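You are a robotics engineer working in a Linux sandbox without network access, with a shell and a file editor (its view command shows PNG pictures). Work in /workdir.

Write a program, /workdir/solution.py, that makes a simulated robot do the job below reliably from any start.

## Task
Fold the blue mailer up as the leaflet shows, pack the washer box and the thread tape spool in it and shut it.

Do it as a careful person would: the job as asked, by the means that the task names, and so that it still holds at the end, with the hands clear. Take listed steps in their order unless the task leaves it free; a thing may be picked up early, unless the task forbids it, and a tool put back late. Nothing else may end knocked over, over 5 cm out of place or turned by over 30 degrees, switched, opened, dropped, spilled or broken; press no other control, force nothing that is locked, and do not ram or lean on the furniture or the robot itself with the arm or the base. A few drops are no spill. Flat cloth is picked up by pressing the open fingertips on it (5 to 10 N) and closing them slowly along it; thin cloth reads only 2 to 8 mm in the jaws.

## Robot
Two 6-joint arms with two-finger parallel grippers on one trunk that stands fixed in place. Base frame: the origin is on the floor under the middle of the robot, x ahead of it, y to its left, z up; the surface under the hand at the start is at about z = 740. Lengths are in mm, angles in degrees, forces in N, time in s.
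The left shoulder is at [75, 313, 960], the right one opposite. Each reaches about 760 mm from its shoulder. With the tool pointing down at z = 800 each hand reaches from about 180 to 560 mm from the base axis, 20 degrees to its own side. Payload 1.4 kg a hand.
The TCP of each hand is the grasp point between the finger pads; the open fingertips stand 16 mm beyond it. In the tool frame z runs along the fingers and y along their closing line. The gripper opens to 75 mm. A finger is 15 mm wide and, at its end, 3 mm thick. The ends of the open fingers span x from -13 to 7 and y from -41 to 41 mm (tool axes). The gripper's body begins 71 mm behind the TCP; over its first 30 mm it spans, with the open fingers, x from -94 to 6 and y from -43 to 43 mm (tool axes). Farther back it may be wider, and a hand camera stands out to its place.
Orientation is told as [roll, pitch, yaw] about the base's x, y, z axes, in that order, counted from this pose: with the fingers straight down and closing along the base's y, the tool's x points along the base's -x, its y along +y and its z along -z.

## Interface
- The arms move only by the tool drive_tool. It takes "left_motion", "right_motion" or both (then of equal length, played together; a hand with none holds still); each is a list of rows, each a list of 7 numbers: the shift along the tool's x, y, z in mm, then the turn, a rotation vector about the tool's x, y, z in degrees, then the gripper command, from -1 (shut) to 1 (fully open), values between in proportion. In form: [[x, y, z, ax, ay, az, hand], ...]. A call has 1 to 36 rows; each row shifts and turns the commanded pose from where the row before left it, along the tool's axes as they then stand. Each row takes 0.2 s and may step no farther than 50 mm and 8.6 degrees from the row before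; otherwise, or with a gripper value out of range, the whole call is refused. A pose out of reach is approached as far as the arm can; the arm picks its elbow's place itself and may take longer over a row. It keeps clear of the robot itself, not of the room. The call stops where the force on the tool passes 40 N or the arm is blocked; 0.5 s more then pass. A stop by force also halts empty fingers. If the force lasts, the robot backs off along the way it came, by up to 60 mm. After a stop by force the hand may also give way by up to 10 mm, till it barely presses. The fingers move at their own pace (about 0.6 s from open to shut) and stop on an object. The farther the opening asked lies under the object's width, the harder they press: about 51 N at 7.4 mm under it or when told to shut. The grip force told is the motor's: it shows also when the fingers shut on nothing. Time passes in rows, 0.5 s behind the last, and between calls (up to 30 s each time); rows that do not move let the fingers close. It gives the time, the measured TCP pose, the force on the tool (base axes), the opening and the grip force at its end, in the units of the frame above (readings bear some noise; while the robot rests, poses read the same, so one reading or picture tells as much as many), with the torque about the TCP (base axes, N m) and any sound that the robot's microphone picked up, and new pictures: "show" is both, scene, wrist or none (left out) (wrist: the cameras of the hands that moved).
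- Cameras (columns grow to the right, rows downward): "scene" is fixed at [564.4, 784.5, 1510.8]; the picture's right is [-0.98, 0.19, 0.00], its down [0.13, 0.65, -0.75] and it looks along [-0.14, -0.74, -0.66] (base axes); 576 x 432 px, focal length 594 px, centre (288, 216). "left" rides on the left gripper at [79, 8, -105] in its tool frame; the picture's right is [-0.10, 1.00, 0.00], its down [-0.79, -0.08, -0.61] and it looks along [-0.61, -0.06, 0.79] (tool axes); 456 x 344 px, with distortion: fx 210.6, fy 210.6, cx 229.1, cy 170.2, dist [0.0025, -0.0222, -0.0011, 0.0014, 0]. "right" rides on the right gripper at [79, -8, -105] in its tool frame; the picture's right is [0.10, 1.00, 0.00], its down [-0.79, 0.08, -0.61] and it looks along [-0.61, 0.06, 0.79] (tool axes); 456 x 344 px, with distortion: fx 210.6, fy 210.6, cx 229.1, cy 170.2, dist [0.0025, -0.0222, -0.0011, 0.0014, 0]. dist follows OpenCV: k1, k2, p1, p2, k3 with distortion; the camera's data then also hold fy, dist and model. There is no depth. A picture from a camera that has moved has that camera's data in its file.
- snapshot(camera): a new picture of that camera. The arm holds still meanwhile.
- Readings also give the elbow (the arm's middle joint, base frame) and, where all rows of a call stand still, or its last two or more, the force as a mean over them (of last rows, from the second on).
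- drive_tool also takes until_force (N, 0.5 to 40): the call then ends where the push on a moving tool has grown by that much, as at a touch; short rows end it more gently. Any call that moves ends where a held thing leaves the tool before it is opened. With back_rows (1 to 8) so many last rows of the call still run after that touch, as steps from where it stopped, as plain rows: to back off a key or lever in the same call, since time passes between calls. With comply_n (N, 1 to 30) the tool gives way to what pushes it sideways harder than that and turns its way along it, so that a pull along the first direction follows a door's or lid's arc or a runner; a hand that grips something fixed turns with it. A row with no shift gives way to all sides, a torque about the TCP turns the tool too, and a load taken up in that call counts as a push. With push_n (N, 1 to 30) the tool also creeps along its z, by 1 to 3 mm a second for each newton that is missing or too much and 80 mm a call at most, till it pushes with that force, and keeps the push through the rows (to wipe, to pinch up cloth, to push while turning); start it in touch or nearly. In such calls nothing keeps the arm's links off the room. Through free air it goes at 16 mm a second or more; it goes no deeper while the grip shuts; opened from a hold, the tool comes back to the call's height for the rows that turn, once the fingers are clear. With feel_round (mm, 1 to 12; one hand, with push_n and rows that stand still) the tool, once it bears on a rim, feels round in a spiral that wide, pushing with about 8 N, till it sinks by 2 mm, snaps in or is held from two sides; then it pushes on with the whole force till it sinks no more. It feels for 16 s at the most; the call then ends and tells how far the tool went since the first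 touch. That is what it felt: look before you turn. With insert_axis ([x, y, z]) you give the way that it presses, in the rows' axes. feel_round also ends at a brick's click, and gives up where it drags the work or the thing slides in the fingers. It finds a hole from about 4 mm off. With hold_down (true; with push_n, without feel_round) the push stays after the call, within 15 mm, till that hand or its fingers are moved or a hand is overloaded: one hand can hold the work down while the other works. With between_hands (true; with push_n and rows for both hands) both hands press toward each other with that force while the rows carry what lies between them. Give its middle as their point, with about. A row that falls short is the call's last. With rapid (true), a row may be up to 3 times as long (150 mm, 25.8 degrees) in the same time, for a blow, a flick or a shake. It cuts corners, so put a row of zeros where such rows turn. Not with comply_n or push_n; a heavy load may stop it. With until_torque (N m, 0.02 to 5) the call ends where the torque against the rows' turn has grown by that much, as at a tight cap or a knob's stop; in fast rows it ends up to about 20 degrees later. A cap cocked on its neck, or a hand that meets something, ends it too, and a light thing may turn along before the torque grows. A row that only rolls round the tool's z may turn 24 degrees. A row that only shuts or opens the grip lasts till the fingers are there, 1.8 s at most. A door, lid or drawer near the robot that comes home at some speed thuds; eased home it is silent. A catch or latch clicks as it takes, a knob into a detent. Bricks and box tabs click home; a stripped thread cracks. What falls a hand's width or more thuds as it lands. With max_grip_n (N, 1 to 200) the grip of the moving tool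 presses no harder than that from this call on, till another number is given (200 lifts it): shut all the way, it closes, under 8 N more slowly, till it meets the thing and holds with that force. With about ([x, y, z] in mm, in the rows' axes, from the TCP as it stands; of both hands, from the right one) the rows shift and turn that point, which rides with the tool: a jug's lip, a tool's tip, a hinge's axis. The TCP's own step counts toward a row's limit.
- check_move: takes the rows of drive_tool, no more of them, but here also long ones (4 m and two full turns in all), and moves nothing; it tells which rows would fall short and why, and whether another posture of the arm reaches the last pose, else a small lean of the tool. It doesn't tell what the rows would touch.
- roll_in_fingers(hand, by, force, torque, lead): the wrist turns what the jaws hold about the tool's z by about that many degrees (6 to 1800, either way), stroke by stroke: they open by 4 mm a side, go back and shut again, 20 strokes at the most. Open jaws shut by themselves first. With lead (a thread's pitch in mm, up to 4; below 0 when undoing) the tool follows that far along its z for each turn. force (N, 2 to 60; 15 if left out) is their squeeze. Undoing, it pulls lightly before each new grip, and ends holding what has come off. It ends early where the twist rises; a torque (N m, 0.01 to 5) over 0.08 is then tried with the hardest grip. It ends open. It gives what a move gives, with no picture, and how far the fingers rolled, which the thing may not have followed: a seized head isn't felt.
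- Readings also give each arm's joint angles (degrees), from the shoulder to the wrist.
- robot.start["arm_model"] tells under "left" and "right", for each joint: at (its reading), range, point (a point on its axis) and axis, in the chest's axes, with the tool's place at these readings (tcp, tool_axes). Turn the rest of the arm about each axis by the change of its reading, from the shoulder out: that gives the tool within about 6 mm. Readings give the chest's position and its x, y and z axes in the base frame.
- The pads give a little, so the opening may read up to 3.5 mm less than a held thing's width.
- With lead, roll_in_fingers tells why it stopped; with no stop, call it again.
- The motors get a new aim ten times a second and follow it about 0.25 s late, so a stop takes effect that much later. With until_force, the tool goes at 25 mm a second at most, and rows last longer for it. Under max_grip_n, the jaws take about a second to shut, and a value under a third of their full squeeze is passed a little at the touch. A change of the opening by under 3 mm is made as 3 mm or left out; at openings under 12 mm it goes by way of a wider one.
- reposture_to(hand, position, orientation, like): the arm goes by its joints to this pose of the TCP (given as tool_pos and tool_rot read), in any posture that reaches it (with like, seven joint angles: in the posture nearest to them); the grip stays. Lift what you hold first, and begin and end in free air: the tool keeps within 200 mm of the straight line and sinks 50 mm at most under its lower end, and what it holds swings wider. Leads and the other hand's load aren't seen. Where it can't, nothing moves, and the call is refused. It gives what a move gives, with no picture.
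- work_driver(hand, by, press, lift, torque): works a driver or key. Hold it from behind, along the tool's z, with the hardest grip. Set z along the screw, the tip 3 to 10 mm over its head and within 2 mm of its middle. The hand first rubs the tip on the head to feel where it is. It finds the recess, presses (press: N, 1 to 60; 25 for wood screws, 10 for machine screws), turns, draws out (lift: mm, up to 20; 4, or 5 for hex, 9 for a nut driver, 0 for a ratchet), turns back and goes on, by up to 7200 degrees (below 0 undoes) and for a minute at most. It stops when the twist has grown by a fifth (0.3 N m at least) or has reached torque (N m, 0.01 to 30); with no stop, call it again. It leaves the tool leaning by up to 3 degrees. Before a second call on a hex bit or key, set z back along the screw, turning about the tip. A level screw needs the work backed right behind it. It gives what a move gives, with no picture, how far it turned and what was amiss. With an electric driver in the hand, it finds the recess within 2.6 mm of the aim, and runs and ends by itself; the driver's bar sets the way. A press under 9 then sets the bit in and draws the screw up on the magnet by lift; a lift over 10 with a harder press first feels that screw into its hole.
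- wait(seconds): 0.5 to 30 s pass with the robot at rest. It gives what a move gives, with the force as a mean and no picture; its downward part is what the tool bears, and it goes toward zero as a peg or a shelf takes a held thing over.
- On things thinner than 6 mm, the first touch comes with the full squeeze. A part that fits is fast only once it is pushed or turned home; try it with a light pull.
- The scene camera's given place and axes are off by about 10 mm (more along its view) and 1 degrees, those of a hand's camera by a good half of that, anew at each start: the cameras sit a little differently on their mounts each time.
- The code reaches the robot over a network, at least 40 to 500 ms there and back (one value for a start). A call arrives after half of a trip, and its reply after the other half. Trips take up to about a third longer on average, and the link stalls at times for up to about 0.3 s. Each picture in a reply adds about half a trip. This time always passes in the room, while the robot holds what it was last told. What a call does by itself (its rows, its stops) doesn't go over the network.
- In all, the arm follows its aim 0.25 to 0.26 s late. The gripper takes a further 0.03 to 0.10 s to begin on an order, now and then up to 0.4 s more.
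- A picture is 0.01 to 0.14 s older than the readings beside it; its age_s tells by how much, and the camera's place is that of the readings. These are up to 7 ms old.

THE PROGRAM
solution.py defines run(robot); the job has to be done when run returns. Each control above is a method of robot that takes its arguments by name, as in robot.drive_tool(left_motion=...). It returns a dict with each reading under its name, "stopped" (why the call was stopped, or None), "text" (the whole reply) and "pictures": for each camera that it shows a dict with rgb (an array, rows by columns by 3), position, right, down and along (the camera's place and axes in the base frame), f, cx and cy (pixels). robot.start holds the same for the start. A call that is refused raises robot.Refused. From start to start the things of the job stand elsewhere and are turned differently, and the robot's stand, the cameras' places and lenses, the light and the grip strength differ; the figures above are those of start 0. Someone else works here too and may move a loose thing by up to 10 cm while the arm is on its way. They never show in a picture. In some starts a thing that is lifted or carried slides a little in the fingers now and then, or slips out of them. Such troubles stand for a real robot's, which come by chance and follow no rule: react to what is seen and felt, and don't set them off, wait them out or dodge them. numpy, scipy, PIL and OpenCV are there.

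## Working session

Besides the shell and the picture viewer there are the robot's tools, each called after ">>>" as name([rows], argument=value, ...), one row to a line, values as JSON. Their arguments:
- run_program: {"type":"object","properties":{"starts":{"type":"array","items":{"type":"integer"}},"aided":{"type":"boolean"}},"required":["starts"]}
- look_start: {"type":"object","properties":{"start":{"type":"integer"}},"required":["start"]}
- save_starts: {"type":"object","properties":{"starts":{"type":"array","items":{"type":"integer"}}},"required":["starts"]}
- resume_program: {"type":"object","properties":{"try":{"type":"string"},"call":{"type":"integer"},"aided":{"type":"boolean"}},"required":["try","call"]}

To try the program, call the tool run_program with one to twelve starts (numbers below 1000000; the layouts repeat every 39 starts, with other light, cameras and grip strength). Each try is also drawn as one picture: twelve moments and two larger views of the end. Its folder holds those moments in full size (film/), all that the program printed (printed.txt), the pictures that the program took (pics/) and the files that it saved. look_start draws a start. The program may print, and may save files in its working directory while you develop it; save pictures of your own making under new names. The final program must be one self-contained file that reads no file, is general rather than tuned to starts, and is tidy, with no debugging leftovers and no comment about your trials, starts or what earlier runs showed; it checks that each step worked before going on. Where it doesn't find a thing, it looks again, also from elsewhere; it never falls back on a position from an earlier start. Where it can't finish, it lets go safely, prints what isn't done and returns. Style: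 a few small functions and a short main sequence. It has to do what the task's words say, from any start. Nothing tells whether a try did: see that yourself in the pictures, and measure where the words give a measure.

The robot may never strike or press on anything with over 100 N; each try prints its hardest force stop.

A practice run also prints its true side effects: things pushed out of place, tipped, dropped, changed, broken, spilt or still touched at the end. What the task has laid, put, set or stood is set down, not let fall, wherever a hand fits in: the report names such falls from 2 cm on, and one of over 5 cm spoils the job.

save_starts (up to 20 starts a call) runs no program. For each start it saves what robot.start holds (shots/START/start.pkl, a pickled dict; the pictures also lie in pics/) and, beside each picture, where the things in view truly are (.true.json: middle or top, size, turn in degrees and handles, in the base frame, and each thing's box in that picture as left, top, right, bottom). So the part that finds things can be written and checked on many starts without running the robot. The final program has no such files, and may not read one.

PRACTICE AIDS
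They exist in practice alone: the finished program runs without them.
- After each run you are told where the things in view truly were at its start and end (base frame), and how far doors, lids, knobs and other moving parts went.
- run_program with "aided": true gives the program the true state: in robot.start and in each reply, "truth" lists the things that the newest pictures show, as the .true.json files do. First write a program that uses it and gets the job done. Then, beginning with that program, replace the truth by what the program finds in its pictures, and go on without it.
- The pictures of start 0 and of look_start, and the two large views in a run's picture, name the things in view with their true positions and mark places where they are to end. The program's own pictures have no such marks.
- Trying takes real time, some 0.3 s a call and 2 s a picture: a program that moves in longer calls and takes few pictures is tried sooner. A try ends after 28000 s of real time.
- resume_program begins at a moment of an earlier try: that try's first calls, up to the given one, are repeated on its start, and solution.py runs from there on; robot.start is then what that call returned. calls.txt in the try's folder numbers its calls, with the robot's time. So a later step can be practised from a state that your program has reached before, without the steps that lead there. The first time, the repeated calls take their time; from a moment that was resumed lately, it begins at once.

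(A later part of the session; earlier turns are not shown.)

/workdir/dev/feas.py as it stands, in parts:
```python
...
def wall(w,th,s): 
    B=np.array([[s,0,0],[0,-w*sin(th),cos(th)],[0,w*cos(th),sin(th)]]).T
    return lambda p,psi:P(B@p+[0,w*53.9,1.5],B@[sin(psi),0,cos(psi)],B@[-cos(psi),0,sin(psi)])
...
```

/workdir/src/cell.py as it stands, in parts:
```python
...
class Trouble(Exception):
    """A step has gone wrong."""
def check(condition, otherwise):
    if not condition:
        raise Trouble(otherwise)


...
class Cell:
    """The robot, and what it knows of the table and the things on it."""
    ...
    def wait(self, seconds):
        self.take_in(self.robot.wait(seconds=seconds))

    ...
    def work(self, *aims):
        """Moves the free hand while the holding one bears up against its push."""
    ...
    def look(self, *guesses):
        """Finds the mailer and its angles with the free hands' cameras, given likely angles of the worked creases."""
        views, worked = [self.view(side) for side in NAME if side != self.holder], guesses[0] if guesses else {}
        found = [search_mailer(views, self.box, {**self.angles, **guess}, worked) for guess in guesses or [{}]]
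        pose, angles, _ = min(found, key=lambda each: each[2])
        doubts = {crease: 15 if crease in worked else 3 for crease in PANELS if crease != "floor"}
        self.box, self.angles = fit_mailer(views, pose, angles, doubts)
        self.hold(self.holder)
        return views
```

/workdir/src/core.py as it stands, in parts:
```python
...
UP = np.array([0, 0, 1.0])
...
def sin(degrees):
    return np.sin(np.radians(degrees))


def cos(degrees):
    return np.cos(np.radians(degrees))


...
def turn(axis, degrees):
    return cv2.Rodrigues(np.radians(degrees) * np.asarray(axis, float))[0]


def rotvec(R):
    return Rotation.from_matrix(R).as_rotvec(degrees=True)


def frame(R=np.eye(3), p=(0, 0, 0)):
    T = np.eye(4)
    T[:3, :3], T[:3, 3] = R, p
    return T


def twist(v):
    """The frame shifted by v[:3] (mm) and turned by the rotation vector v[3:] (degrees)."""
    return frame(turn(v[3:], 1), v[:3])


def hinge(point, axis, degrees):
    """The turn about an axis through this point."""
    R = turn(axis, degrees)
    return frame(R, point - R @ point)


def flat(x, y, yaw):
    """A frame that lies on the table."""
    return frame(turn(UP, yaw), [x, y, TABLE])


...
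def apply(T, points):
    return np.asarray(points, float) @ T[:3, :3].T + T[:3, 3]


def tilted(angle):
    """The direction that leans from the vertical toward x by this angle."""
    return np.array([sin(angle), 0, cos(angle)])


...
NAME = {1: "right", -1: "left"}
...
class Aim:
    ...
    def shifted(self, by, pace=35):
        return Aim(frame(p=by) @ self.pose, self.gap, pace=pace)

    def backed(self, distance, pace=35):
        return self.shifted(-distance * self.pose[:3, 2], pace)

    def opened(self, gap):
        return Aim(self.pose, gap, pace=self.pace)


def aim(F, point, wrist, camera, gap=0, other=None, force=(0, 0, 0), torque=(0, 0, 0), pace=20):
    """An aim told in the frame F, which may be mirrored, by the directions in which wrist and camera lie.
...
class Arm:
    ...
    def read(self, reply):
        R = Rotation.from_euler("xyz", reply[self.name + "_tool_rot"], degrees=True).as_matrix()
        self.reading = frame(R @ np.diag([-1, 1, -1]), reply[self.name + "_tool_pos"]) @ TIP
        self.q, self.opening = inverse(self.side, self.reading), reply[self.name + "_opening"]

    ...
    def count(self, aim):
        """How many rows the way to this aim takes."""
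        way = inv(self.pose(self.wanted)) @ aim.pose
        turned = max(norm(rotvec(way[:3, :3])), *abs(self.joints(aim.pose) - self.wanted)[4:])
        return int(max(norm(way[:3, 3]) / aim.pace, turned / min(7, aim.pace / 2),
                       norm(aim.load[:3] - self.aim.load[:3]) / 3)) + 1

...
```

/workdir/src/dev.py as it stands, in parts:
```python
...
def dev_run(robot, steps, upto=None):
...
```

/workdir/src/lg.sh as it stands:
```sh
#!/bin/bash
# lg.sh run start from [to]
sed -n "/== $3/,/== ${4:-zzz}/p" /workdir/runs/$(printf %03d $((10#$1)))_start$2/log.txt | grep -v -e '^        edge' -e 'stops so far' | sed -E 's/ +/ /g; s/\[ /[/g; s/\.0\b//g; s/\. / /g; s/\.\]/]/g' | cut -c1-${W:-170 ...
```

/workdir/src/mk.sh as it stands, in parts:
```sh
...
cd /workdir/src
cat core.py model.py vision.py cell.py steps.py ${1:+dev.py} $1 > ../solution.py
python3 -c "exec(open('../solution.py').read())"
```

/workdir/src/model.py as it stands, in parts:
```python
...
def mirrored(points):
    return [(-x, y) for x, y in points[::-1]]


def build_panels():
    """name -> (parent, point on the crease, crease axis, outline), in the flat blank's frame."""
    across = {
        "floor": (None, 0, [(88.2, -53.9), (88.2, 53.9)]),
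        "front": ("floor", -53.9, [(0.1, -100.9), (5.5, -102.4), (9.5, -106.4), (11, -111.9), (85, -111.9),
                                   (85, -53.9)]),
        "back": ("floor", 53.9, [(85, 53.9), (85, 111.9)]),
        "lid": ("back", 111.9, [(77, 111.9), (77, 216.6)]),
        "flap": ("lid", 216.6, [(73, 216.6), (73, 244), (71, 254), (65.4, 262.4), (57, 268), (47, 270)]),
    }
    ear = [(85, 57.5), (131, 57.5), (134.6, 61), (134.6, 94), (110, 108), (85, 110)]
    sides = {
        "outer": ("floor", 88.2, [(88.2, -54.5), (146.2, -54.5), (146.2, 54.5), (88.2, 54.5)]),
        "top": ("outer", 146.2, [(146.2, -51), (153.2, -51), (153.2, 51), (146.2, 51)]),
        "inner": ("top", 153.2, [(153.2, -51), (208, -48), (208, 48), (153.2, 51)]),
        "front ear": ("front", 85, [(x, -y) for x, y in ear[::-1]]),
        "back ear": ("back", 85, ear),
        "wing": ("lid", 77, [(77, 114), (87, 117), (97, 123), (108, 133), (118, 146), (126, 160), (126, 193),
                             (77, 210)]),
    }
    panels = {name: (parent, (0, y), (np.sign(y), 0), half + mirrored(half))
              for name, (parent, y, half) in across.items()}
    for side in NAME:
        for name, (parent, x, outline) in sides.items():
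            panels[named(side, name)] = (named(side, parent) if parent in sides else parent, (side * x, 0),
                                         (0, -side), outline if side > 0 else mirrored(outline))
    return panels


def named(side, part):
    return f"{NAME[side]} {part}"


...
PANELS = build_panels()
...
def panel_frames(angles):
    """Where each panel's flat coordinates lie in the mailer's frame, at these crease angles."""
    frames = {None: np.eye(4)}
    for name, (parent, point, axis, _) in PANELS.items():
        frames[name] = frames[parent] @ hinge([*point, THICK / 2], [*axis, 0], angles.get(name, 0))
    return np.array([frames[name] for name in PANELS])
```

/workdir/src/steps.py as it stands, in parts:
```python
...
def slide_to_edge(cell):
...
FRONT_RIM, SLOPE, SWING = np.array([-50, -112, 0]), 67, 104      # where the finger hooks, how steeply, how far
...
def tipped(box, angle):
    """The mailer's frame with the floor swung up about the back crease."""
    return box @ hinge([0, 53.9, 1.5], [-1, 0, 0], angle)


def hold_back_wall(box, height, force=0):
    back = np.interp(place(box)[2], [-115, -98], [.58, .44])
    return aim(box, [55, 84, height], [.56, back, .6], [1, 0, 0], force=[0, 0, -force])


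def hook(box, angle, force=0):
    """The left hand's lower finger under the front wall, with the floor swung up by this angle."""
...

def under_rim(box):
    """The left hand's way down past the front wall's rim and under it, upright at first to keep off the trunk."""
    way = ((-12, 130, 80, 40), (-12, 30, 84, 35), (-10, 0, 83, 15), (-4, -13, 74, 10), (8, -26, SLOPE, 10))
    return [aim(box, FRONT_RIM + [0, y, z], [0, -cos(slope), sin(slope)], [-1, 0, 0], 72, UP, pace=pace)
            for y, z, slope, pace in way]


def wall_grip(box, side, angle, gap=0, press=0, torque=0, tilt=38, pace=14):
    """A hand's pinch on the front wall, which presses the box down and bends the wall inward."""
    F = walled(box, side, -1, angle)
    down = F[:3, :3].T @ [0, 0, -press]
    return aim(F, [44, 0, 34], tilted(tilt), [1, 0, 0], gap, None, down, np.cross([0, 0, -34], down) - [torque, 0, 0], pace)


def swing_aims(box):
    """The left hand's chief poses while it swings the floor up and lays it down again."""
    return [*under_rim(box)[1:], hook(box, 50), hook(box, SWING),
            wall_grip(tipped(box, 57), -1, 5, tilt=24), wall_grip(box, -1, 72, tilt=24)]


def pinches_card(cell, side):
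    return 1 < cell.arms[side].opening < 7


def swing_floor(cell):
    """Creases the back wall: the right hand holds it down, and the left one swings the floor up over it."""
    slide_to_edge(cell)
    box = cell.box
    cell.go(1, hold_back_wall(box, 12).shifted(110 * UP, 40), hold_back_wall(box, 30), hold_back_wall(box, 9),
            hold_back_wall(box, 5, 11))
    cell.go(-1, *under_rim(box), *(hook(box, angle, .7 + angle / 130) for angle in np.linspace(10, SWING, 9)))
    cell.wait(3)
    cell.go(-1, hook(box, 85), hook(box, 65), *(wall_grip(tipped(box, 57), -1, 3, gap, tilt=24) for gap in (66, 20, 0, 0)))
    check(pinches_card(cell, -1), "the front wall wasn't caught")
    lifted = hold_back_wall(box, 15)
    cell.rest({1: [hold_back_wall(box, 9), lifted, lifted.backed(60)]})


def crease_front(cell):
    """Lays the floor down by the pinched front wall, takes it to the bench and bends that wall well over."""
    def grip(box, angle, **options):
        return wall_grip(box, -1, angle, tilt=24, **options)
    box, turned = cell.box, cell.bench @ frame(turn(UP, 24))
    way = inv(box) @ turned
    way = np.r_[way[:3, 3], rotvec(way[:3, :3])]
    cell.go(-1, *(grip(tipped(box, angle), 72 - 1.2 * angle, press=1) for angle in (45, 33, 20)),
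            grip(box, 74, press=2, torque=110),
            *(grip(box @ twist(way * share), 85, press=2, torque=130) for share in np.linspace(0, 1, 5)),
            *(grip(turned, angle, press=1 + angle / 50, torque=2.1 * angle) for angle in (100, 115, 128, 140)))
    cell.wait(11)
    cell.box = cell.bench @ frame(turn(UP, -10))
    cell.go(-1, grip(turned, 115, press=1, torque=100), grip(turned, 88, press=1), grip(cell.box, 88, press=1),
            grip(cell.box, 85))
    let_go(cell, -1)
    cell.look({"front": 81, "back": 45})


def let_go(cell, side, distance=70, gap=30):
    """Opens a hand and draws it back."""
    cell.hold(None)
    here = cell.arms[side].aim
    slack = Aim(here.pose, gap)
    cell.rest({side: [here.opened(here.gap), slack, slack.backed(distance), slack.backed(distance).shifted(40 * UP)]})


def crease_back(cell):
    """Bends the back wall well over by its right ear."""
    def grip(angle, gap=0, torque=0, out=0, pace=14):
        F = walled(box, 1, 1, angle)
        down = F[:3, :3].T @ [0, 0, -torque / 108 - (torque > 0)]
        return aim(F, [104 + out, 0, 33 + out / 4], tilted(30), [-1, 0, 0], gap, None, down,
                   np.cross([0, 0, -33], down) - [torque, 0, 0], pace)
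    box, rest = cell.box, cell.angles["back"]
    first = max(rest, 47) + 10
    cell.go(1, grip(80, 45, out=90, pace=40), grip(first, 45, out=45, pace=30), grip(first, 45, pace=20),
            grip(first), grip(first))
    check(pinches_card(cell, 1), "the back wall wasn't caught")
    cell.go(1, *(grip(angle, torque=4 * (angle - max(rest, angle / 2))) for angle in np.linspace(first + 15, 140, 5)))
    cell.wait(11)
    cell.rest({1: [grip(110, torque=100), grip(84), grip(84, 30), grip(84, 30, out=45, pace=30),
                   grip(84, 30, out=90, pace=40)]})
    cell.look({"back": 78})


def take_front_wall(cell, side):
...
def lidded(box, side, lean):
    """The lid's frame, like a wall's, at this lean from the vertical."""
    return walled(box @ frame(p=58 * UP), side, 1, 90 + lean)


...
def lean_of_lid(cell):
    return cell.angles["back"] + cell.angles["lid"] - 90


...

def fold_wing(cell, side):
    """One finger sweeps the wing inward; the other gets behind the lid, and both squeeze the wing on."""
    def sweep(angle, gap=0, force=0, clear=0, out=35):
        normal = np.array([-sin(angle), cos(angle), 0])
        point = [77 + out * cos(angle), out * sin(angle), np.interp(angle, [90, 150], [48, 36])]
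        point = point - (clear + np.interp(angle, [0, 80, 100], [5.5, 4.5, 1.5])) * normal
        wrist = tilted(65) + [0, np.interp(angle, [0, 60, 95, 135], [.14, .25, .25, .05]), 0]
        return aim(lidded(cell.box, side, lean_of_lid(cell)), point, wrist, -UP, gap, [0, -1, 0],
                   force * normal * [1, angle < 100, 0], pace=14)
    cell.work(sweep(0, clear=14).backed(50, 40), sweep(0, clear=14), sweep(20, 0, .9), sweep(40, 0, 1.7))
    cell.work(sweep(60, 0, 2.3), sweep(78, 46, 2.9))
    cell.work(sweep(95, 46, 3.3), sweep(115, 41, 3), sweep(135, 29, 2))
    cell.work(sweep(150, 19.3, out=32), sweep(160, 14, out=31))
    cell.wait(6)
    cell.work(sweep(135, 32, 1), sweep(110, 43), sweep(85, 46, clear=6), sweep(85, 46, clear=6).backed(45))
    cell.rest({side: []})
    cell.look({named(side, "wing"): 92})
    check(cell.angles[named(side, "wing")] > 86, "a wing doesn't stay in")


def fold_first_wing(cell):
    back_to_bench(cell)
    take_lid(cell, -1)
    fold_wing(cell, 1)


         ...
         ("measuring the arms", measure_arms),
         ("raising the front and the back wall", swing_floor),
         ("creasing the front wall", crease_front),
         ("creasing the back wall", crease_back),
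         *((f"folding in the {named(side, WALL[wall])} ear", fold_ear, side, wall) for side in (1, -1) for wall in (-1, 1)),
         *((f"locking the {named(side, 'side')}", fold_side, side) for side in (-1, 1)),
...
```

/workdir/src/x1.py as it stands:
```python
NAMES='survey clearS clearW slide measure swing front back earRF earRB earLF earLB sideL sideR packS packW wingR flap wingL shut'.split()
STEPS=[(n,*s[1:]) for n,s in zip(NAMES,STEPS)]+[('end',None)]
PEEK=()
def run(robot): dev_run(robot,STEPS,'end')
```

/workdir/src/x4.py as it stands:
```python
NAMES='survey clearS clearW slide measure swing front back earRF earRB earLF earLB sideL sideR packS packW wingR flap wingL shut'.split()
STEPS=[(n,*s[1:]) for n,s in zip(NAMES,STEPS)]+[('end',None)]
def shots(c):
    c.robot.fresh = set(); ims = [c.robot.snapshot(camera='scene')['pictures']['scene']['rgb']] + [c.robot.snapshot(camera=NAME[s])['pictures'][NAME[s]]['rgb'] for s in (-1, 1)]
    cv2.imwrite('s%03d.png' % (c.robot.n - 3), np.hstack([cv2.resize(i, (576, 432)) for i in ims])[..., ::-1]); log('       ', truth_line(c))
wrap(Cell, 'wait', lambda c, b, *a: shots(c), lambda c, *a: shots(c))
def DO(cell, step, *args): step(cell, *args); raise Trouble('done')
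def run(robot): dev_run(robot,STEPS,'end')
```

```bash
mkdir -p /workdir/tmp/bak72 && cd /workdir/src && cp core.py model.py vision.py cell.py steps.py ../tmp/bak72/ && python3 - <<'E'
import re
def sub(f, a, b):
    s = open(f).read(); assert s.count(a) == 1, (f, a, s.count(a)); open(f, 'w').write(s.replace(a, b))

# model: the floor may be tipped about the back crease
sub('model.py', '''    """name -> (parent, point on the crease, crease axis, outline), in the flat blank's frame."""
    across = {
        "floor": (None, 0, [(88.2, -53.9), (88.2, 53.9)]),
''', '''    """name -> (parent, point on the crease, crease axis, outline), in the flat blank's frame.
    The floor's own angle tells how far it is swung up from the table about the back crease."""
    panels = {"floor": (None, (0, 53.9), (-1, 0), [(88.2, -53.9), (88.2, 53.9), (-88.2, 53.9), (-88.2, -53.9)])}
    across = {
''')
sub('model.py', '''    panels = {name: (parent, (0, y), (np.sign(y), 0), half + mirrored(half))
              for name, (parent, y, half) in across.items()}
    for side in NAME:
        for name, (parent, x, outline) in sides.items():
            panels[named(side, name)] = (named(side, parent) if parent in sides else parent, (side * x, 0),
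                                         (0, -side), outline if side > 0 else mirrored(outline))
''', '''    for name, (parent, y, half) in across.items():
        panels[name] = parent, (0, y), (np.sign(y), 0), half + mirrored(half)
    for side, (name, (parent, x, outline)) in product(NAME, sides.items()):
        panels[named(side, name)] = (named(side, parent) if parent in sides else parent, (side * x, 0),
                                     (0, -side), outline if side > 0 else mirrored(outline))
''')
sub('cell.py', '''        doubts = {crease: 15 if crease in worked else 3 for crease in PANELS if crease != "floor"}
''', '''        doubts = {crease: 3 for crease in PANELS if crease != "floor"} | dict.fromkeys(worked, 15)
''')

sub('steps.py', '''    return box @ hinge([0, 53.9, 1.5], [-1, 0, 0], angle)
''', '''    return box @ panel_frames({"floor": angle})[0]
''')
sub('steps.py', '''def under_rim(box):
    """The left hand's way down past the front wall's rim and under it, upright at first to keep off the trunk."""
    way = ((-12, 130, 80, 40), (-12, 30, 84, 35), (-10, 0, 83, 15), (-4, -13, 74, 10), (8, -26, SLOPE, 10))
    return [aim(box, FRONT_RIM + [0, y, z], [0, -cos(slope), sin(slope)], [-1, 0, 0], 72, UP, pace=pace)
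            for y, z, slope, pace in way]
''', '''def under_rim(box, raised=0):
    """The left hand's way down past the front wall's rim and under it, upright at first to keep off the trunk."""
    way = ((-12, 130, 80, 40), (-12, 30, 84, 35), (-10, 0, 83, 15), (-4, -13, 74, 10), (8, -26, SLOPE, 10))
    rim = apply(tipped(np.eye(4), raised), FRONT_RIM)
    return [aim(box, rim + [0, y, z], [0, -cos(slope), sin(slope)], [-1, 0, 0], 72, UP, pace=pace)
            for y, z, slope, pace in way]
''')
s = open('steps.py').read()
a, b = s.index('def swing_floor(cell):'), s.index('def let_go(cell')
s = s[:a] + '''def swing_floor(cell):
    """Creases the back wall: the right hand holds it down, and the left one swings the floor up over it.
    On its way back the left hand pinches the front wall."""
    raised = max(cell.angles["back"], 0)
    if raised < 8:
        slide_to_edge(cell)
    box, lifted = cell.box, hold_back_wall(cell.box, 15)
    cell.go(1, hold_back_wall(box, 12).shifted(110 * UP, 40), hold_back_wall(box, 30), hold_back_wall(box, 9),
            hold_back_wall(box, 5, 11))
    cell.go(-1, *under_rim(box, raised),
            *(hook(box, angle, .7 + angle / 130) for angle in np.linspace(raised + 10, SWING, 9)))
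    cell.wait(3)
    cell.go(-1, hook(box, 85), hook(box, 65), *(front_grip(tipped(box, 57), 3, gap) for gap in (66, 20, 0, 0)))
    cell.angles["floor"] = 57
    cell.rest({1: [hold_back_wall(box, 9), lifted, lifted.backed(60)]})


def catch_front(cell):
    """Pinches the front wall where it has been left standing."""
    floor = cell.angles["floor"]
    around = front_grip(tipped(cell.box, floor), max(cell.angles["front"], 57 - floor), 72)
    cell.go(-1, around.backed(60).shifted(50 * UP, 40), around.backed(45), around, around.opened(0), around.opened(0))


def bend_front(cell):
    """Lays the floor down by the pinched front wall, takes it to the bench and bends that wall well over."""
    box, turned, tips = cell.box, cell.bench @ frame(turn(UP, 24)), [a for a in (45, 33, 20) if a < cell.angles["floor"]]
    way = inv(box) @ turned
    way = np.r_[way[:3, 3], rotvec(way[:3, :3])]
    cell.go(-1, *(front_grip(tipped(box, angle), 72 - 1.2 * angle, press=1) for angle in tips),
            front_grip(box, 74, press=2, torque=110),
            *(front_grip(box @ twist(way * share), 85, press=2, torque=130) for share in np.linspace(0, 1, 5)),
            *(front_grip(turned, angle, press=1 + angle / 50, torque=2.1 * angle) for angle in (100, 115, 128, 140)))
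    check(pinches_card(cell, -1), "the front wall has slipped from the fingers")
    cell.wait(11)
    cell.box, cell.angles["floor"] = cell.bench @ frame(turn(UP, -10)), 0
    cell.go(-1, front_grip(turned, 115, press=1, torque=100), front_grip(turned, 88, press=1),
            front_grip(cell.box, 88, press=1), front_grip(cell.box, 85))
    let_go(cell, -1)


def crease_front(cell):
    """Raises the front wall, and the back wall by half. After a mishap either the floor or the lid may lie flat."""
    if cell.tries:
        cell.look(*({"floor": floor, "back": back, "front": front} for floor, back, front in
                    ((0, 0, 0), (25, 25, 0), (50, 50, 0), (0, 45, 25), (0, 45, 60))))
    if cell.angles["floor"] < 40 and cell.angles["front"] < 20:
        swing_floor(cell)
    else:
        catch_front(cell)
    check(pinches_card(cell, -1), "the front wall wasn't caught")
    bend_front(cell)
    cell.look({"front": 81, "back": 45})
    check(cell.angles["front"] > 72, "the front wall doesn't stay up")


''' + s[b:]
open('steps.py', 'w').write(s)
sub('steps.py', '''def swing_aims(box):
    """The left hand's chief poses while it swings the floor up and lays it down again."""
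    return [*under_rim(box)[1:], hook(box, 50), hook(box, SWING),
            wall_grip(tipped(box, 57), -1, 5, tilt=24), wall_grip(box, -1, 72, tilt=24)]
''', '''def front_grip(box, angle, gap=0, **loads):
    """The left hand's steeper pinch, which it keeps while the front wall turns a long way."""
    return wall_grip(box, -1, angle, gap, tilt=24, **loads)


def swing_aims(box):
    """The left hand's chief poses while it swings the floor up and lays it down again."""
    return [*under_rim(box)[1:], hook(box, 50), hook(box, SWING), front_grip(tipped(box, 57), 5), front_grip(box, 72)]
''')
sub('steps.py', '''    cell.look({"back": 78})
''', '''    cell.look({"back": 78})
    check(cell.angles["back"] > 68, "the back wall doesn't stay up")
''')
sub('steps.py', '''         ("raising the front and the back wall", swing_floor),
         ("creasing the front wall", crease_front),
         ("creasing the back wall", crease_back),
''', '''         ("raising the front wall", crease_front),
         ("raising the back wall", crease_back),
''')

# wing: more margin to the wing's edge and to the lid's back; less push on a wing that is bent already
s = open('steps.py').read()
a, b = s.index('def fold_wing(cell, side):'), s.index('def fold_first_wing(cell)')
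s = s[:a] + '''def fold_wing(cell, side):
    """One finger sweeps the wing inward; the other gets behind the lid, and both squeeze the wing on."""
    def sweep(angle, gap=0, force=0, clear=0, out=31):
        normal = np.array([-sin(angle), cos(angle), 0])
        point = [77 + out * cos(angle), out * sin(angle), np.interp(angle, [90, 150], [48, 38])]
        point = point - (clear + np.interp(angle, [0, 80, 100], [5.5, 4.5, 1.5])) * normal
        wrist = tilted(65) + [0, np.interp(angle, [0, 60, 95, 135], [.14, .25, .25, .05]), 0]
        return aim(lidded(cell.box, side, lean_of_lid(cell)), point, wrist, -UP, gap, [0, -1, 0],
                   force * np.clip(1 - rest / (angle + 1), 0, 1) * normal * [1, angle < 100, 0], pace=14)
    wing = named(side, "wing")
    rest, before, after = cell.angles[wing], sweep(0, clear=14, out=35), sweep(85, 42, clear=6, out=26)
    cell.work(before.backed(50, 40), before, sweep(20, 0, .9, out=35), sweep(40, 0, 1.7, out=35))
    cell.work(sweep(60, 0, 2.4, out=33), sweep(78, 46, 3.1))
    cell.work(sweep(95, 46, 3.5), sweep(115, 39, 3.2), sweep(135, 28, 2.1))
    cell.work(sweep(150, 19), sweep(160, 14))
    cell.wait(6)
    cell.work(sweep(150, 17, out=26), sweep(130, 26, 1, out=26), sweep(110, 36, out=26), after, after.backed(45))
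    cell.rest({side: []})
    cell.look({wing: 92})
    check(cell.angles[wing] > 86, "a wing doesn't stay in")


''' + s[b:]
open('steps.py', 'w').write(s)
E
sed -i 's/ swing front back / front back /' x1.py x4.py
cat > x5.py <<'E'
NAMES='survey clearS clearW slide measure swing back earRF earRB earLF earLB sideL sideR packS packW wingR flap wingL shut'.split()
STEPS=[(n,*s[1:]) for n,s in zip(NAMES,STEPS)]+[('end',None)]
FAULT=open('/workdir/src/fault.txt').read().split()
def drop(cell, why):
    a = cell.arms[-1].aim; raise Trouble('injected ' + why)
_go = Cell.go
def go(cell, side, *aims, **k):
    who = sys._getframe(1).f_code.co_name
    if not cell.tries and side == -1:
        if FAULT[0] == 'hook' and who == 'swing_floor' and len(aims) == 14:
            _go(cell, side, *aims[:5 + int(FAULT[1])]); h = aims[4 + int(FAULT[1])]; _go(cell, side, h.backed(45)); drop(cell, 'hook')
        if FAULT[0] == 'pinch' and who == 'swing_floor' and len(aims) == 6:
            _go(cell, side, *aims[:3]); drop(cell, 'pinch')
        if FAULT[0] == 'slip' and who == 'bend_front' and len(aims) > 8:
            _go(cell, side, *aims[:int(FAULT[1])]); drop(cell, 'slip')
    _go(cell, side, *aims, **k)
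Cell.go = go
def run(robot): dev_run(robot,STEPS,'earRF')
E
echo "pinch" > fault.txt; ./mk.sh x5.py; python3 -V
```

```text
Python 3.13.15
```

>>> resume_program(try="072_start2", call=45, aided=true)

```text
start 2: the program ran to its end; ended at 187 s after 26 calls; force stops 0; side effects: none; picture: runs/075_start2/film.png
truly, at the start (base frame, mm): blue mailer middle [339.0, -33.0, 741.0], turned -106.0 degrees; washer box middle [510.0, 216.0, 749.0], turned -42.0 degrees; blue mailer inside top [343.0, -34.0, 743.0], turned -106.0 degrees; thread tape spool middle [591.0, 116.0, 748.0], turned 61.0 degrees; blue mailer right outer wall middle [308.0, -146.0, 741.0], turned to -0.0 degrees (shut 90.0, open 0.0); blue mailer right wall top middle [299.0, -177.0, 741.0], turned to 0.0 degrees (shut 90.0, open 0.0); blue mailer right front ear middle [231.0, -115.0, 741.0], turned to -0.0 degrees (shut 90.0, open 0.0); blue mailer right back ear middle [389.0, -160.0, 741.0], turned to 0.0 degrees (shut 90.0, open 0.0); blue mailer right inner wall middle [290.0, -208.0, 741.0], turned to 0.0 degrees (shut 90.0, open 0.0); blue mailer front wall middle [260.0, -10.0, 741.0], turned to 0.0 degrees (shut 90.0, open 0.0); blue mailer back wall middle [420.0, -56.0, 741.0], turned to -0.0 degrees (shut 90.0, open 0.0); blue mailer right lid wing middle [472.0, -172.0, 741.0], turned to 0.0 degrees (shut 90.0, open 0.0); blue mailer lid middle [498.0, -78.0, 741.0], turned to -0.0 degrees (shut 90.0, open 0.0); blue mailer left outer wall middle [371.0, 80.0, 741.0], turned to -0.0 degrees (shut 90.0, open 0.0); blue mailer left front ear middle [290.0, 94.0, 741.0], turned to -0.0 degrees (shut 90.0, open 0.0); blue mailer left back ear middle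 [448.0, 49.0, 741.0], turned to 0.0 degrees (shut 90.0, open 0.0)
truly, at the end (base frame, mm): blue mailer middle [423.0, 67.0, 742.0], turned -93.0 degrees; washer box middle [590.0, 278.0, 749.0], turned -2.0 degrees; blue mailer inside top [427.0, 67.0, 743.0], turned -93.0 degrees; thread tape spool middle [670.0, 199.0, 748.0], turned 71.0 degrees; blue mailer left front ear middle [370.0, 178.0, 769.0], turned to -1.0 degrees (shut 90.0, open 0.0); blue mailer right inner wall middle [415.0, -114.0, 743.0], turned to 0.1 degrees (shut 90.0, open 0.0); blue mailer right lid wing middle [493.0, -34.0, 851.0], turned to 0.2 degrees (shut 90.0, open 0.0); blue mailer right front ear middle [360.0, -39.0, 769.0], turned to -1.0 degrees (shut 90.0, open 0.0); blue mailer right wall top middle [416.0, -83.0, 742.0], turned to 1.2 degrees (shut 90.0, open 0.0); blue mailer left inner wall middle [432.0, 249.0, 742.0], turned to 0.5 degrees (shut 90.0, open 0.0); blue mailer left wall top middle [430.0, 217.0, 742.0], turned to 0.3 degrees (shut 90.0, open 0.0); blue mailer right outer wall middle [418.0, -50.0, 742.0], turned to 0.6 degrees (shut 90.0, open 0.0); blue mailer left lid wing middle [502.0, 162.0, 851.0], turned to 0.5 degrees (shut 90.0, open 0.0); blue mailer left outer wall middle [429.0, 185.0, 742.0], turned to -0.0 degrees (shut 90.0, open 0.0); blue mailer right back ear middle [477.0, -44.0, 769.0], turned to 1.2 degrees (shut 90.0, open 0.0); blue mailer left back ear middle [488.0, 173.0, 769.0], turned to -1.2 degrees (shut 90.0, open 0.0)
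truly, parts that move: blue mailer right outer wall turns from 90 (shut) to 0 (open) degrees: -0 at the start, -0 to 2.6 on the way, 0.6 at the end; blue mailer right wall top turns from 90 (shut) to 0 (open) degrees: 0 at the start, -0.1 to 1.6 on the way, 1.2 at the end; blue mailer right front ear turns from 90 (shut) to 0 (open) degrees: -0 at the start, -5.1 to 0.1 on the way, -1 at the end; blue mailer right back ear turns from 90 (shut) to 0 (open) degrees: 0 at the start, -3.6 to 1.2 on the way, 1.2 at the end; blue mailer right inner wall turns from 90 (shut) to 0 (open) degrees: 0 at the start, 0 to 0.1 on the way, 0.1 at the end; blue mailer front wall turns from 90 (shut) to 0 (open) degrees: 0 at the start, 0 to 138.4 on the way, 81.9 at the end; blue mailer back wall turns from 90 (shut) to 0 (open) degrees: -0 at the start, -0 to 137.5 on the way, 137.5 at the end; blue mailer right lid wing turns from 90 (shut) to 0 (open) degrees: 0 at the start, 0 to 0.2 on the way, 0.2 at the end
TROUBLE crease_front injected pinch
```

```bash
cd /workdir/src; W=175 ./lg.sh 75 2 swing; echo "hook 4" > fault.txt
```

```text
== swing (call 45)
 #46 swing_floor:1022 t86 r p[58 83 5] e[2.9 -1 0.4] o0
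 #48 swing_floor:1024 t98 l p[-50 120 158] e[0.4 2.4 1.6] o72.1
 #50 swing_floor:1027 t105 l p[-44 -24 119] e[0.4 -2.4 -2.8] o65.1
TROUBLE crease_front injected pinch
 #51 get_clear:1586 t108 r p[87 118 91] e[-1.4 -0.9 0 ] o24.1
 #52 get_clear:1587 t110 r p[247 89 148] e[0.3 -1.6 -2.4] o74.9
 #53 get_clear:1586 t113 l p[-68 -49 217] e[0.8 -0.1 -1.4] o74.9
 #54 get_clear:1587 t117 l p[-77 -105 147] e[1.5 -0.5 -2.6] o74.9
 LOOK 56 attempt:1595 cpu 1.4 est [480.7 125.6 -120.4] front=18 back=-6 lid=-9 flap=-6 Ro=7 Rfe=-9 Lo=-6
 true [426, 115, 785] -117 t52 back=52?
 LOOK 58 crease_front:1059 cpu 2.5 est [397.6 126.7 -116.8] floor=52 back=53
 true [426, 115, 785] -117 t52 back=52?
 #59 catch_front:1036 t129 l p[-45 -31 116] e[-0.8 0.1 1.4] o2.4
 #60 bend_front:1044 t136 l p[56 -17 27] e[-2 2.8 3.6] o2.4
 #62 bend_front:1051 t152 l p[-45 -55 37] e[-0.9 2.2 1.8] o2.4
 #63 let_go:1076 t157 l p[-179 -82 151] e[-0.1 0.3 1 ] o74.5
 LOOK 65 crease_front:1067 cpu 1.6 est [403.6 62.3 -92.7] front=82 back=43 flap=-4
 true [413, 58, 742] -93 t0 front=82 back=42?
== back (call 63)
 #66 crease_back:1088 t165 r p[104 75 37] e[0.4 3 7.5] o2.1
 #67 crease_back:1091 t168 r p[102 34 33] e[-2.3 5.3 10.3] o2.1
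 #69 crease_back:1093 t186 r p[199 -24 149] e[1.4 0.5 -1.1] o74.9
 LOOK 71 crease_back:1095 cpu 1.4 est [414.1 72.1 -91.8] front=82 back=80
 true [423, 67, 742] -93 t0 front=82? back=138?
end 186.3 cpu 8
```

>>> resume_program(try="072_start2", call=45, aided=true)

```text
start 2: the program ran to its end; ended at 197 s after 30 calls; force stops 0; side effects: none; picture: runs/076_start2/film.png
truly, at the start (base frame, mm): blue mailer middle [339.0, -33.0, 741.0], turned -106.0 degrees; washer box middle [510.0, 216.0, 749.0], turned -42.0 degrees; blue mailer inside top [343.0, -34.0, 743.0], turned -106.0 degrees; thread tape spool middle [591.0, 116.0, 748.0], turned 61.0 degrees; blue mailer right outer wall middle [308.0, -146.0, 741.0], turned to -0.0 degrees (shut 90.0, open 0.0); blue mailer right wall top middle [299.0, -177.0, 741.0], turned to 0.0 degrees (shut 90.0, open 0.0); blue mailer right front ear middle [231.0, -115.0, 741.0], turned to -0.0 degrees (shut 90.0, open 0.0); blue mailer right back ear middle [389.0, -160.0, 741.0], turned to 0.0 degrees (shut 90.0, open 0.0); blue mailer right inner wall middle [290.0, -208.0, 741.0], turned to 0.0 degrees (shut 90.0, open 0.0); blue mailer front wall middle [260.0, -10.0, 741.0], turned to 0.0 degrees (shut 90.0, open 0.0); blue mailer back wall middle [420.0, -56.0, 741.0], turned to -0.0 degrees (shut 90.0, open 0.0); blue mailer right lid wing middle [472.0, -172.0, 741.0], turned to 0.0 degrees (shut 90.0, open 0.0); blue mailer lid middle [498.0, -78.0, 741.0], turned to -0.0 degrees (shut 90.0, open 0.0); blue mailer left outer wall middle [371.0, 80.0, 741.0], turned to -0.0 degrees (shut 90.0, open 0.0); blue mailer left front ear middle [290.0, 94.0, 741.0], turned to -0.0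 degrees (shut 90.0, open 0.0); blue mailer left back ear middle [448.0, 49.0, 741.0], turned to 0.0 degrees (shut 90.0, open 0.0)
truly, at the end (base frame, mm): blue mailer middle [417.0, 63.0, 741.0], turned -90.0 degrees; washer box middle [589.0, 278.0, 749.0], turned -2.0 degrees; blue mailer inside top [421.0, 63.0, 743.0], turned -90.0 degrees; thread tape spool middle [670.0, 199.0, 748.0], turned 71.0 degrees; blue mailer left front ear middle [358.0, 171.0, 769.0], turned to -1.1 degrees (shut 90.0, open 0.0); blue mailer right inner wall middle [418.0, -119.0, 744.0], turned to 0.4 degrees (shut 90.0, open 0.0); blue mailer right front ear middle [359.0, -46.0, 769.0], turned to -1.1 degrees (shut 90.0, open 0.0); blue mailer right lid wing middle [491.0, -35.0, 851.0], turned to 0.2 degrees (shut 90.0, open 0.0); blue mailer right wall top middle [417.0, -87.0, 742.0], turned to 1.2 degrees (shut 90.0, open 0.0); blue mailer left inner wall middle [417.0, 244.0, 742.0], turned to 0.4 degrees (shut 90.0, open 0.0); blue mailer left wall top middle [417.0, 213.0, 742.0], turned to 0.2 degrees (shut 90.0, open 0.0); blue mailer left lid wing middle [491.0, 161.0, 851.0], turned to 0.5 degrees (shut 90.0, open 0.0); blue mailer right outer wall middle [417.0, -55.0, 742.0], turned to 0.7 degrees (shut 90.0, open 0.0); blue mailer left outer wall middle [417.0, 180.0, 742.0], turned to 0.3 degrees (shut 90.0, open 0.0); blue mailer right back ear middle [476.0, -46.0, 769.0], turned to 1.2 degrees (shut 90.0, open 0.0); blue mailer left back ear middle [476.0, 172.0, 769.0], turned to -1.2 degrees (shut 90.0, open 0.0)
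truly, parts that move: blue mailer right outer wall turns from 90 (shut) to 0 (open) degrees: -0 at the start, -0 to 2.6 on the way, 0.7 at the end; blue mailer right wall top turns from 90 (shut) to 0 (open) degrees: 0 at the start, -0.1 to 1.6 on the way, 1.2 at the end; blue mailer right front ear turns from 90 (shut) to 0 (open) degrees: -0 at the start, -4.3 to 0.1 on the way, -1.1 at the end; blue mailer right back ear turns from 90 (shut) to 0 (open) degrees: 0 at the start, -4 to 1.2 on the way, 1.2 at the end; blue mailer right inner wall turns from 90 (shut) to 0 (open) degrees: 0 at the start, 0 to 0.4 on the way, 0.4 at the end; blue mailer front wall turns from 90 (shut) to 0 (open) degrees: 0 at the start, 0 to 137.9 on the way, 81.5 at the end; blue mailer back wall turns from 90 (shut) to 0 (open) degrees: -0 at the start, -0 to 137.4 on the way, 137.4 at the end; blue mailer right lid wing turns from 90 (shut) to 0 (open) degrees: 0 at the start, 0 to 0.3 on the way, 0.2 at the end
TROUBLE crease_front injected hook
```

```bash
cd /workdir/src; W=175 ./lg.sh 76 2 swing; echo "slip 3" > fault.txt
```

```text
== swing (call 45)
 #46 swing_floor:1022 t86 r p[58 83 5] e[2.6 -1.2 0.4] o0
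 #48 swing_floor:1024 t95 l p[-54 -27 109] e[-4.4 -6.4 -5.2] o72.1
 #49 swing_floor:1024 t96 l p[-53 -42 155] e[-2.5 0.5 1 ] o72.1
TROUBLE crease_front injected hook
 #50 get_clear:1586 t99 r p[87 116 91] e[-1.5 -2.8 0.6] o24.1
 #51 get_clear:1587 t101 r p[248 90 147] e[1 -1.1 -2.7] o74.9
 #52 get_clear:1586 t104 l p[-52 -72 255] e[-2 0.8 -0.3] o74.9
 #53 get_clear:1587 t108 l p[-78 -106 147] e[0.7 -1.6 -2.7] o74.9
 LOOK 55 attempt:1595 cpu 1.1 est [393.7 128.6 -115.1] back=8
 true [405, 125, 742] -116 t0 back=9?
 LOOK 57 crease_front:1059 cpu 2.1 est [394.2 128.4 -115.1] front=3 back=9
 true [405, 125, 742] -116 t0 back=9?
 #58 swing_floor:1022 t116 r p[58 85 6] e[3.1 0.8 0.6] o0
 #60 swing_floor:1024 t127 l p[-51 119 159] e[-0.8 1.5 2.3] o72.1
 #62 swing_floor:1027 t136 l p[-44 -20 124] e[-0.2 2.1 2.8] o2.4
 #63 swing_floor:1029 t139 r p[247 90 150] e[-0.7 1.1 -0.4] o74.9
 #64 bend_front:1044 t147 l p[52 -12 27] e[-4.7 5.5 3.9] o2.4
 #66 bend_front:1051 t162 l p[-45 -54 39] e[-0.5 3.2 3.4] o2.4
 #67 let_go:1076 t168 l p[-178 -82 151] e[0.4 -0.1 1 ] o72.4
 LOOK 69 crease_front:1067 cpu 1.5 est [405.5 65.2 -92.4] front=82 back=42
 true [414, 61, 741] -93 t0 front=82 back=42?
== back (call 67)
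 #70 crease_back:1088 t175 r p[101 71 34] e[-3.3 -0.6 4.5] o2.1
 #71 crease_back:1091 t179 r p[102 30 31] e[-2.1 1.5 8.6] o2.4
 #73 crease_back:1093 t197 r p[201 -27 150] e[0.1 -0.4 0.1] o74.9
 LOOK 75 crease_back:1095 cpu 1.5 est [407.5 68 -89 ] front=82 back=79
 true [417, 63, 741] -90 t0 front=82? back=137?
end 196.9 cpu 7
```

>>> resume_program(try="072_start2", call=45, aided=true)

```text
start 2: the program ran to its end; ended at 187 s after 26 calls; force stops 0; side effects: none; picture: runs/077_start2/film.png
truly, at the start (base frame, mm): blue mailer middle [339.0, -33.0, 741.0], turned -106.0 degrees; washer box middle [510.0, 216.0, 749.0], turned -42.0 degrees; blue mailer inside top [343.0, -34.0, 743.0], turned -106.0 degrees; thread tape spool middle [591.0, 116.0, 748.0], turned 61.0 degrees; blue mailer right outer wall middle [308.0, -146.0, 741.0], turned to -0.0 degrees (shut 90.0, open 0.0); blue mailer right wall top middle [299.0, -177.0, 741.0], turned to 0.0 degrees (shut 90.0, open 0.0); blue mailer right front ear middle [231.0, -115.0, 741.0], turned to -0.0 degrees (shut 90.0, open 0.0); blue mailer right back ear middle [389.0, -160.0, 741.0], turned to 0.0 degrees (shut 90.0, open 0.0); blue mailer right inner wall middle [290.0, -208.0, 741.0], turned to 0.0 degrees (shut 90.0, open 0.0); blue mailer front wall middle [260.0, -10.0, 741.0], turned to 0.0 degrees (shut 90.0, open 0.0); blue mailer back wall middle [420.0, -56.0, 741.0], turned to -0.0 degrees (shut 90.0, open 0.0); blue mailer right lid wing middle [472.0, -172.0, 741.0], turned to 0.0 degrees (shut 90.0, open 0.0); blue mailer lid middle [498.0, -78.0, 741.0], turned to -0.0 degrees (shut 90.0, open 0.0); blue mailer left outer wall middle [371.0, 80.0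, 741.0], turned to -0.0 degrees (shut 90.0, open 0.0); blue mailer left front ear middle [290.0, 94.0, 741.0], turned to -0.0 degrees (shut 90.0, open 0.0); blue mailer left back ear middle [448.0, 49.0, 741.0], turned to 0.0 degrees (shut 90.0, open 0.0)
truly, at the end (base frame, mm): blue mailer middle [420.0, 62.0, 741.0], turned -91.0 degrees; washer box middle [590.0, 278.0, 749.0], turned -2.0 degrees; blue mailer inside top [424.0, 62.0, 743.0], turned -91.0 degrees; thread tape spool middle [670.0, 199.0, 748.0], turned 71.0 degrees; blue mailer left front ear middle [364.0, 171.0, 769.0], turned to -1.0 degrees (shut 90.0, open 0.0); blue mailer right inner wall middle [417.0, -120.0, 744.0], turned to 0.2 degrees (shut 90.0, open 0.0); blue mailer right front ear middle [360.0, -46.0, 769.0], turned to -1.0 degrees (shut 90.0, open 0.0); blue mailer right lid wing middle [492.0, -38.0, 851.0], turned to 0.2 degrees (shut 90.0, open 0.0); blue mailer right wall top middle [417.0, -88.0, 742.0], turned to 1.3 degrees (shut 90.0, open 0.0); blue mailer left inner wall middle [423.0, 243.0, 742.0], turned to 0.1 degrees (shut 90.0, open 0.0); blue mailer left wall top middle [423.0, 212.0, 742.0], turned to -0.2 degrees (shut 90.0, open 0.0); blue mailer left lid wing middle [495.0, 159.0, 851.0], turned to 0.5 degrees (shut 90.0, open 0.0); blue mailer right outer wall middle [418.0, -56.0, 742.0], turned to 0.8 degrees (shut 90.0, open 0.0); blue mailer left outer wall middle [422.0, 179.0, 742.0], turned to 0.2 degrees (shut 90.0, open 0.0); blue mailer right back ear middle [476.0, -48.0, 769.0], turned to 1.4 degrees (shut 90.0, open 0.0); blue mailer left back ear middle [481.0, 169.0, 769.0], turned to -1.2 degrees (shut 90.0, open 0.0)
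truly, parts that move: blue mailer right outer wall turns from 90 (shut) to 0 (open) degrees: -0 at the start, -0 to 2.6 on the way, 0.8 at the end; blue mailer right wall top turns from 90 (shut) to 0 (open) degrees: 0 at the start, -0.1 to 1.3 on the way, 1.3 at the end; blue mailer right front ear turns from 90 (shut) to 0 (open) degrees: -0 at the start, -5.7 to 0.1 on the way, -1 at the end; blue mailer right back ear turns from 90 (shut) to 0 (open) degrees: 0 at the start, -3.6 to 1.4 on the way, 1.4 at the end; blue mailer right inner wall turns from 90 (shut) to 0 (open) degrees: 0 at the start, 0 to 0.2 on the way, 0.2 at the end; blue mailer front wall turns from 90 (shut) to 0 (open) degrees: 0 at the start, 0 to 138.8 on the way, 82.1 at the end; blue mailer back wall turns from 90 (shut) to 0 (open) degrees: -0 at the start, -0 to 137.5 on the way, 137.5 at the end; blue mailer right lid wing turns from 90 (shut) to 0 (open) degrees: 0 at the start, 0 to 0.3 on the way, 0.2 at the end
TROUBLE crease_front injected slip
```

```bash
cd /workdir/src; W=175 ./lg.sh 77 2 swing | tail -n +5; echo "slip 7" > fault.txt
```

```text
 #51 swing_floor:1029 t110 r p[247 90 148] e[0.2 -0.9 -2.2] o74.9
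 #52 bend_front:1044 t111 l p[-45 -50 75] e[-0.7 10.2 4.7] o2.4
TROUBLE crease_front injected slip
 #53 get_clear:1586 t114 l p[-68 -80 171] e[-0.1 0.7 0.2] o26.6
 #54 get_clear:1587 t118 l p[-78 -106 148] e[0.9 -1.1 -2.1] o72.4
 LOOK 56 attempt:1595 cpu 1.5 est [399.3 133.5 -116.1] floor=57 front=-6 back=12 Rfe=-4 Rw=4 Lfe=-3
 true [432, 116, 782] -117 t48 front=16 back=48?
 LOOK 58 crease_front:1059 cpu 2.6 est [404.9 126.4 -116.5] floor=48 front=16 back=47
 true [432, 116, 782] -117 t48 front=16 back=48?
 #59 catch_front:1036 t130 l p[-45 -33 112] e[-0.7 0.4 -0.5] o2.4
 #60 bend_front:1044 t137 l p[61 -26 27] e[0.5 1.2 3.6] o2.4
 #62 bend_front:1051 t153 l p[-43 -54 37] e[0.8 3.3 1.4] o2.4
 #63 let_go:1076 t158 l p[-177 -82 151] e[1.3 0.1 1 ] o72.4
 LOOK 65 crease_front:1067 cpu 1.5 est [405.5 62.4 -92.3] front=82 back=41
 true [414, 58, 741] -93 t0 front=82 back=42?
== back (call 63)
 #66 crease_back:1088 t165 r p[100 77 35] e[-3.8 5.2 5.7] o2.1
 #67 crease_back:1091 t169 r p[102 32 31] e[-2 3.3 8.4] o2.4
 #69 crease_back:1093 t187 r p[199 -28 150] e[1.6 -0.3 0.4] o74.9
 LOOK 71 crease_back:1095 cpu 1.4 est [410.3 66.5 -90.3] front=82 back=79
 true [420, 62, 741] -91 t0 front=82? back=138?
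end 187 cpu 8
```

>>> resume_program(try="072_start2", call=45, aided=true)

```text
start 2: the program ran to its end; ended at 187 s after 26 calls; force stops 0; side effects: none; picture: runs/078_start2/film.png
truly, at the start (base frame, mm): blue mailer middle [339.0, -33.0, 741.0], turned -106.0 degrees; washer box middle [510.0, 216.0, 749.0], turned -42.0 degrees; blue mailer inside top [343.0, -34.0, 743.0], turned -106.0 degrees; thread tape spool middle [591.0, 116.0, 748.0], turned 61.0 degrees; blue mailer right outer wall middle [308.0, -146.0, 741.0], turned to -0.0 degrees (shut 90.0, open 0.0); blue mailer right wall top middle [299.0, -177.0, 741.0], turned to 0.0 degrees (shut 90.0, open 0.0); blue mailer right front ear middle [231.0, -115.0, 741.0], turned to -0.0 degrees (shut 90.0, open 0.0); blue mailer right back ear middle [389.0, -160.0, 741.0], turned to 0.0 degrees (shut 90.0, open 0.0); blue mailer right inner wall middle [290.0, -208.0, 741.0], turned to 0.0 degrees (shut 90.0, open 0.0); blue mailer front wall middle [260.0, -10.0, 741.0], turned to 0.0 degrees (shut 90.0, open 0.0); blue mailer back wall middle [420.0, -56.0, 741.0], turned to -0.0 degrees (shut 90.0, open 0.0); blue mailer right lid wing middle [472.0, -172.0, 741.0], turned to 0.0 degrees (shut 90.0, open 0.0); blue mailer lid middle [498.0, -78.0, 741.0], turned to -0.0 degrees (shut 90.0, open 0.0); blue mailer left outer wall middle [371.0, 80.0, 741.0], turned to -0.0 degrees (shut 90.0, open 0.0); blue mailer left front ear middle [290.0, 94.0, 741.0], turned to -0.0 degrees (shut 90.0, open 0.0); blue mailer left back ear middle [448.0, 49.0, 741.0], turned to 0.0 degrees (shut 90.0, open 0.0)
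truly, at the end (base frame, mm): blue mailer middle [416.0, 63.0, 741.0], turned -90.0 degrees; washer box middle [589.0, 278.0, 749.0], turned -2.0 degrees; blue mailer inside top [420.0, 63.0, 743.0], turned -90.0 degrees; thread tape spool middle [670.0, 199.0, 748.0], turned 71.0 degrees; blue mailer left front ear middle [357.0, 171.0, 769.0], turned to -1.0 degrees (shut 90.0, open 0.0); blue mailer right inner wall middle [418.0, -118.0, 743.0], turned to 0.2 degrees (shut 90.0, open 0.0); blue mailer right front ear middle [359.0, -46.0, 769.0], turned to -1.0 degrees (shut 90.0, open 0.0); blue mailer right lid wing middle [491.0, -34.0, 851.0], turned to 0.2 degrees (shut 90.0, open 0.0); blue mailer left inner wall middle [415.0, 245.0, 743.0], turned to 0.3 degrees (shut 90.0, open 0.0); blue mailer right wall top middle [417.0, -87.0, 742.0], turned to 1.2 degrees (shut 90.0, open 0.0); blue mailer left wall top middle [415.0, 213.0, 742.0], turned to 0.0 degrees (shut 90.0, open 0.0); blue mailer left lid wing middle [489.0, 162.0, 851.0], turned to 0.5 degrees (shut 90.0, open 0.0); blue mailer left outer wall middle [415.0, 181.0, 742.0], turned to 0.5 degrees (shut 90.0, open 0.0); blue mailer right outer wall middle [417.0, -54.0, 742.0], turned to 0.5 degrees (shut 90.0, open 0.0); blue mailer right back ear middle [475.0, -45.0, 769.0], turned to 1.4 degrees (shut 90.0, open 0.0); blue mailer left back ear middle [475.0, 172.0, 769.0], turned to -1.2 degrees (shut 90.0, open 0.0)
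truly, parts that move: blue mailer right outer wall turns from 90 (shut) to 0 (open) degrees: -0 at the start, -0 to 2.7 on the way, 0.5 at the end; blue mailer right wall top turns from 90 (shut) to 0 (open) degrees: 0 at the start, -0.1 to 2.3 on the way, 1.2 at the end; blue mailer right front ear turns from 90 (shut) to 0 (open) degrees: -0 at the start, -5.2 to 0.1 on the way, -1 at the end; blue mailer right back ear turns from 90 (shut) to 0 (open) degrees: 0 at the start, -4.4 to 1.4 on the way, 1.4 at the end; blue mailer right inner wall turns from 90 (shut) to 0 (open) degrees: 0 at the start, 0 to 0.2 on the way, 0.2 at the end; blue mailer front wall turns from 90 (shut) to 0 (open) degrees: 0 at the start, 0 to 138.5 on the way, 82 at the end; blue mailer back wall turns from 90 (shut) to 0 (open) degrees: -0 at the start, -0 to 137.5 on the way, 137.5 at the end; blue mailer right lid wing turns from 90 (shut) to 0 (open) degrees: 0 at the start, 0 to 0.2 on the way, 0.2 at the end
TROUBLE crease_front injected slip
```

```bash
cd /workdir/src; W=175 ./lg.sh 78 2 swing | tail -n +5
```

```text
 #51 swing_floor:1029 t110 r p[247 90 147] e[0.2 -1 -2.8] o74.9
 #52 bend_front:1044 t114 l p[13 -50 36] e[-3.7 2.4 0.5] o2.4
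TROUBLE crease_front injected slip
 #53 get_clear:1586 t117 l p[-4 -66 140] e[-0.5 1.9 -0.1] o26.6
 #54 get_clear:1587 t120 l p[-77 -105 148] e[1.5 -0.3 -2.1] o74.5
 LOOK 56 attempt:1595 cpu 1.5 est [445.9 167.1 -135 ] floor=57 back=-10 Ro=3 Rt=6 Ri=4 Lo=-8 Lfe=-4
 true [430, 100, 741] -89 t0 front=43 back=49?
 LOOK 58 crease_front:1059 cpu 2.5 est [418.8 103.5 -88.1] front=44 back=49
 true [430, 100, 741] -89 t0 front=43 back=49?
 #59 catch_front:1036 t131 l p[-45 -70 31] e[-0.7 2.3 1.2] o2.4
 #60 bend_front:1044 t136 l p[18 -65 26] e[0.3 0.8 2.2] o2.4
 #62 bend_front:1051 t152 l p[-44 -55 36] e[-0.4 1.4 0.5] o2.4
 #63 let_go:1076 t157 l p[-179 -83 150] e[-0.9 -0.5 -0.4] o74.5
 LOOK 65 crease_front:1067 cpu 1.3 est [403.6 63.3 -92.3] front=82 back=41
 true [413, 59, 741] -93 t0 front=82 back=40?
== back (call 63)
 #66 crease_back:1088 t164 r p[103 71 37] e[-1.2 -0.8 8.3] o2.1
 #67 crease_back:1091 t168 r p[99 31 34] e[-4.6 2.6 11.4] o2.1
 #69 crease_back:1093 t186 r p[200 -26 150] e[1.6 -0.9 -0 ] o74.9
 LOOK 71 crease_back:1095 cpu 1.1 est [406.2 68.5 -88.6] front=82 back=80 Rt=3
 true [416, 63, 741] -90 t0 front=82? back=138?
end 186.5 cpu 7
```

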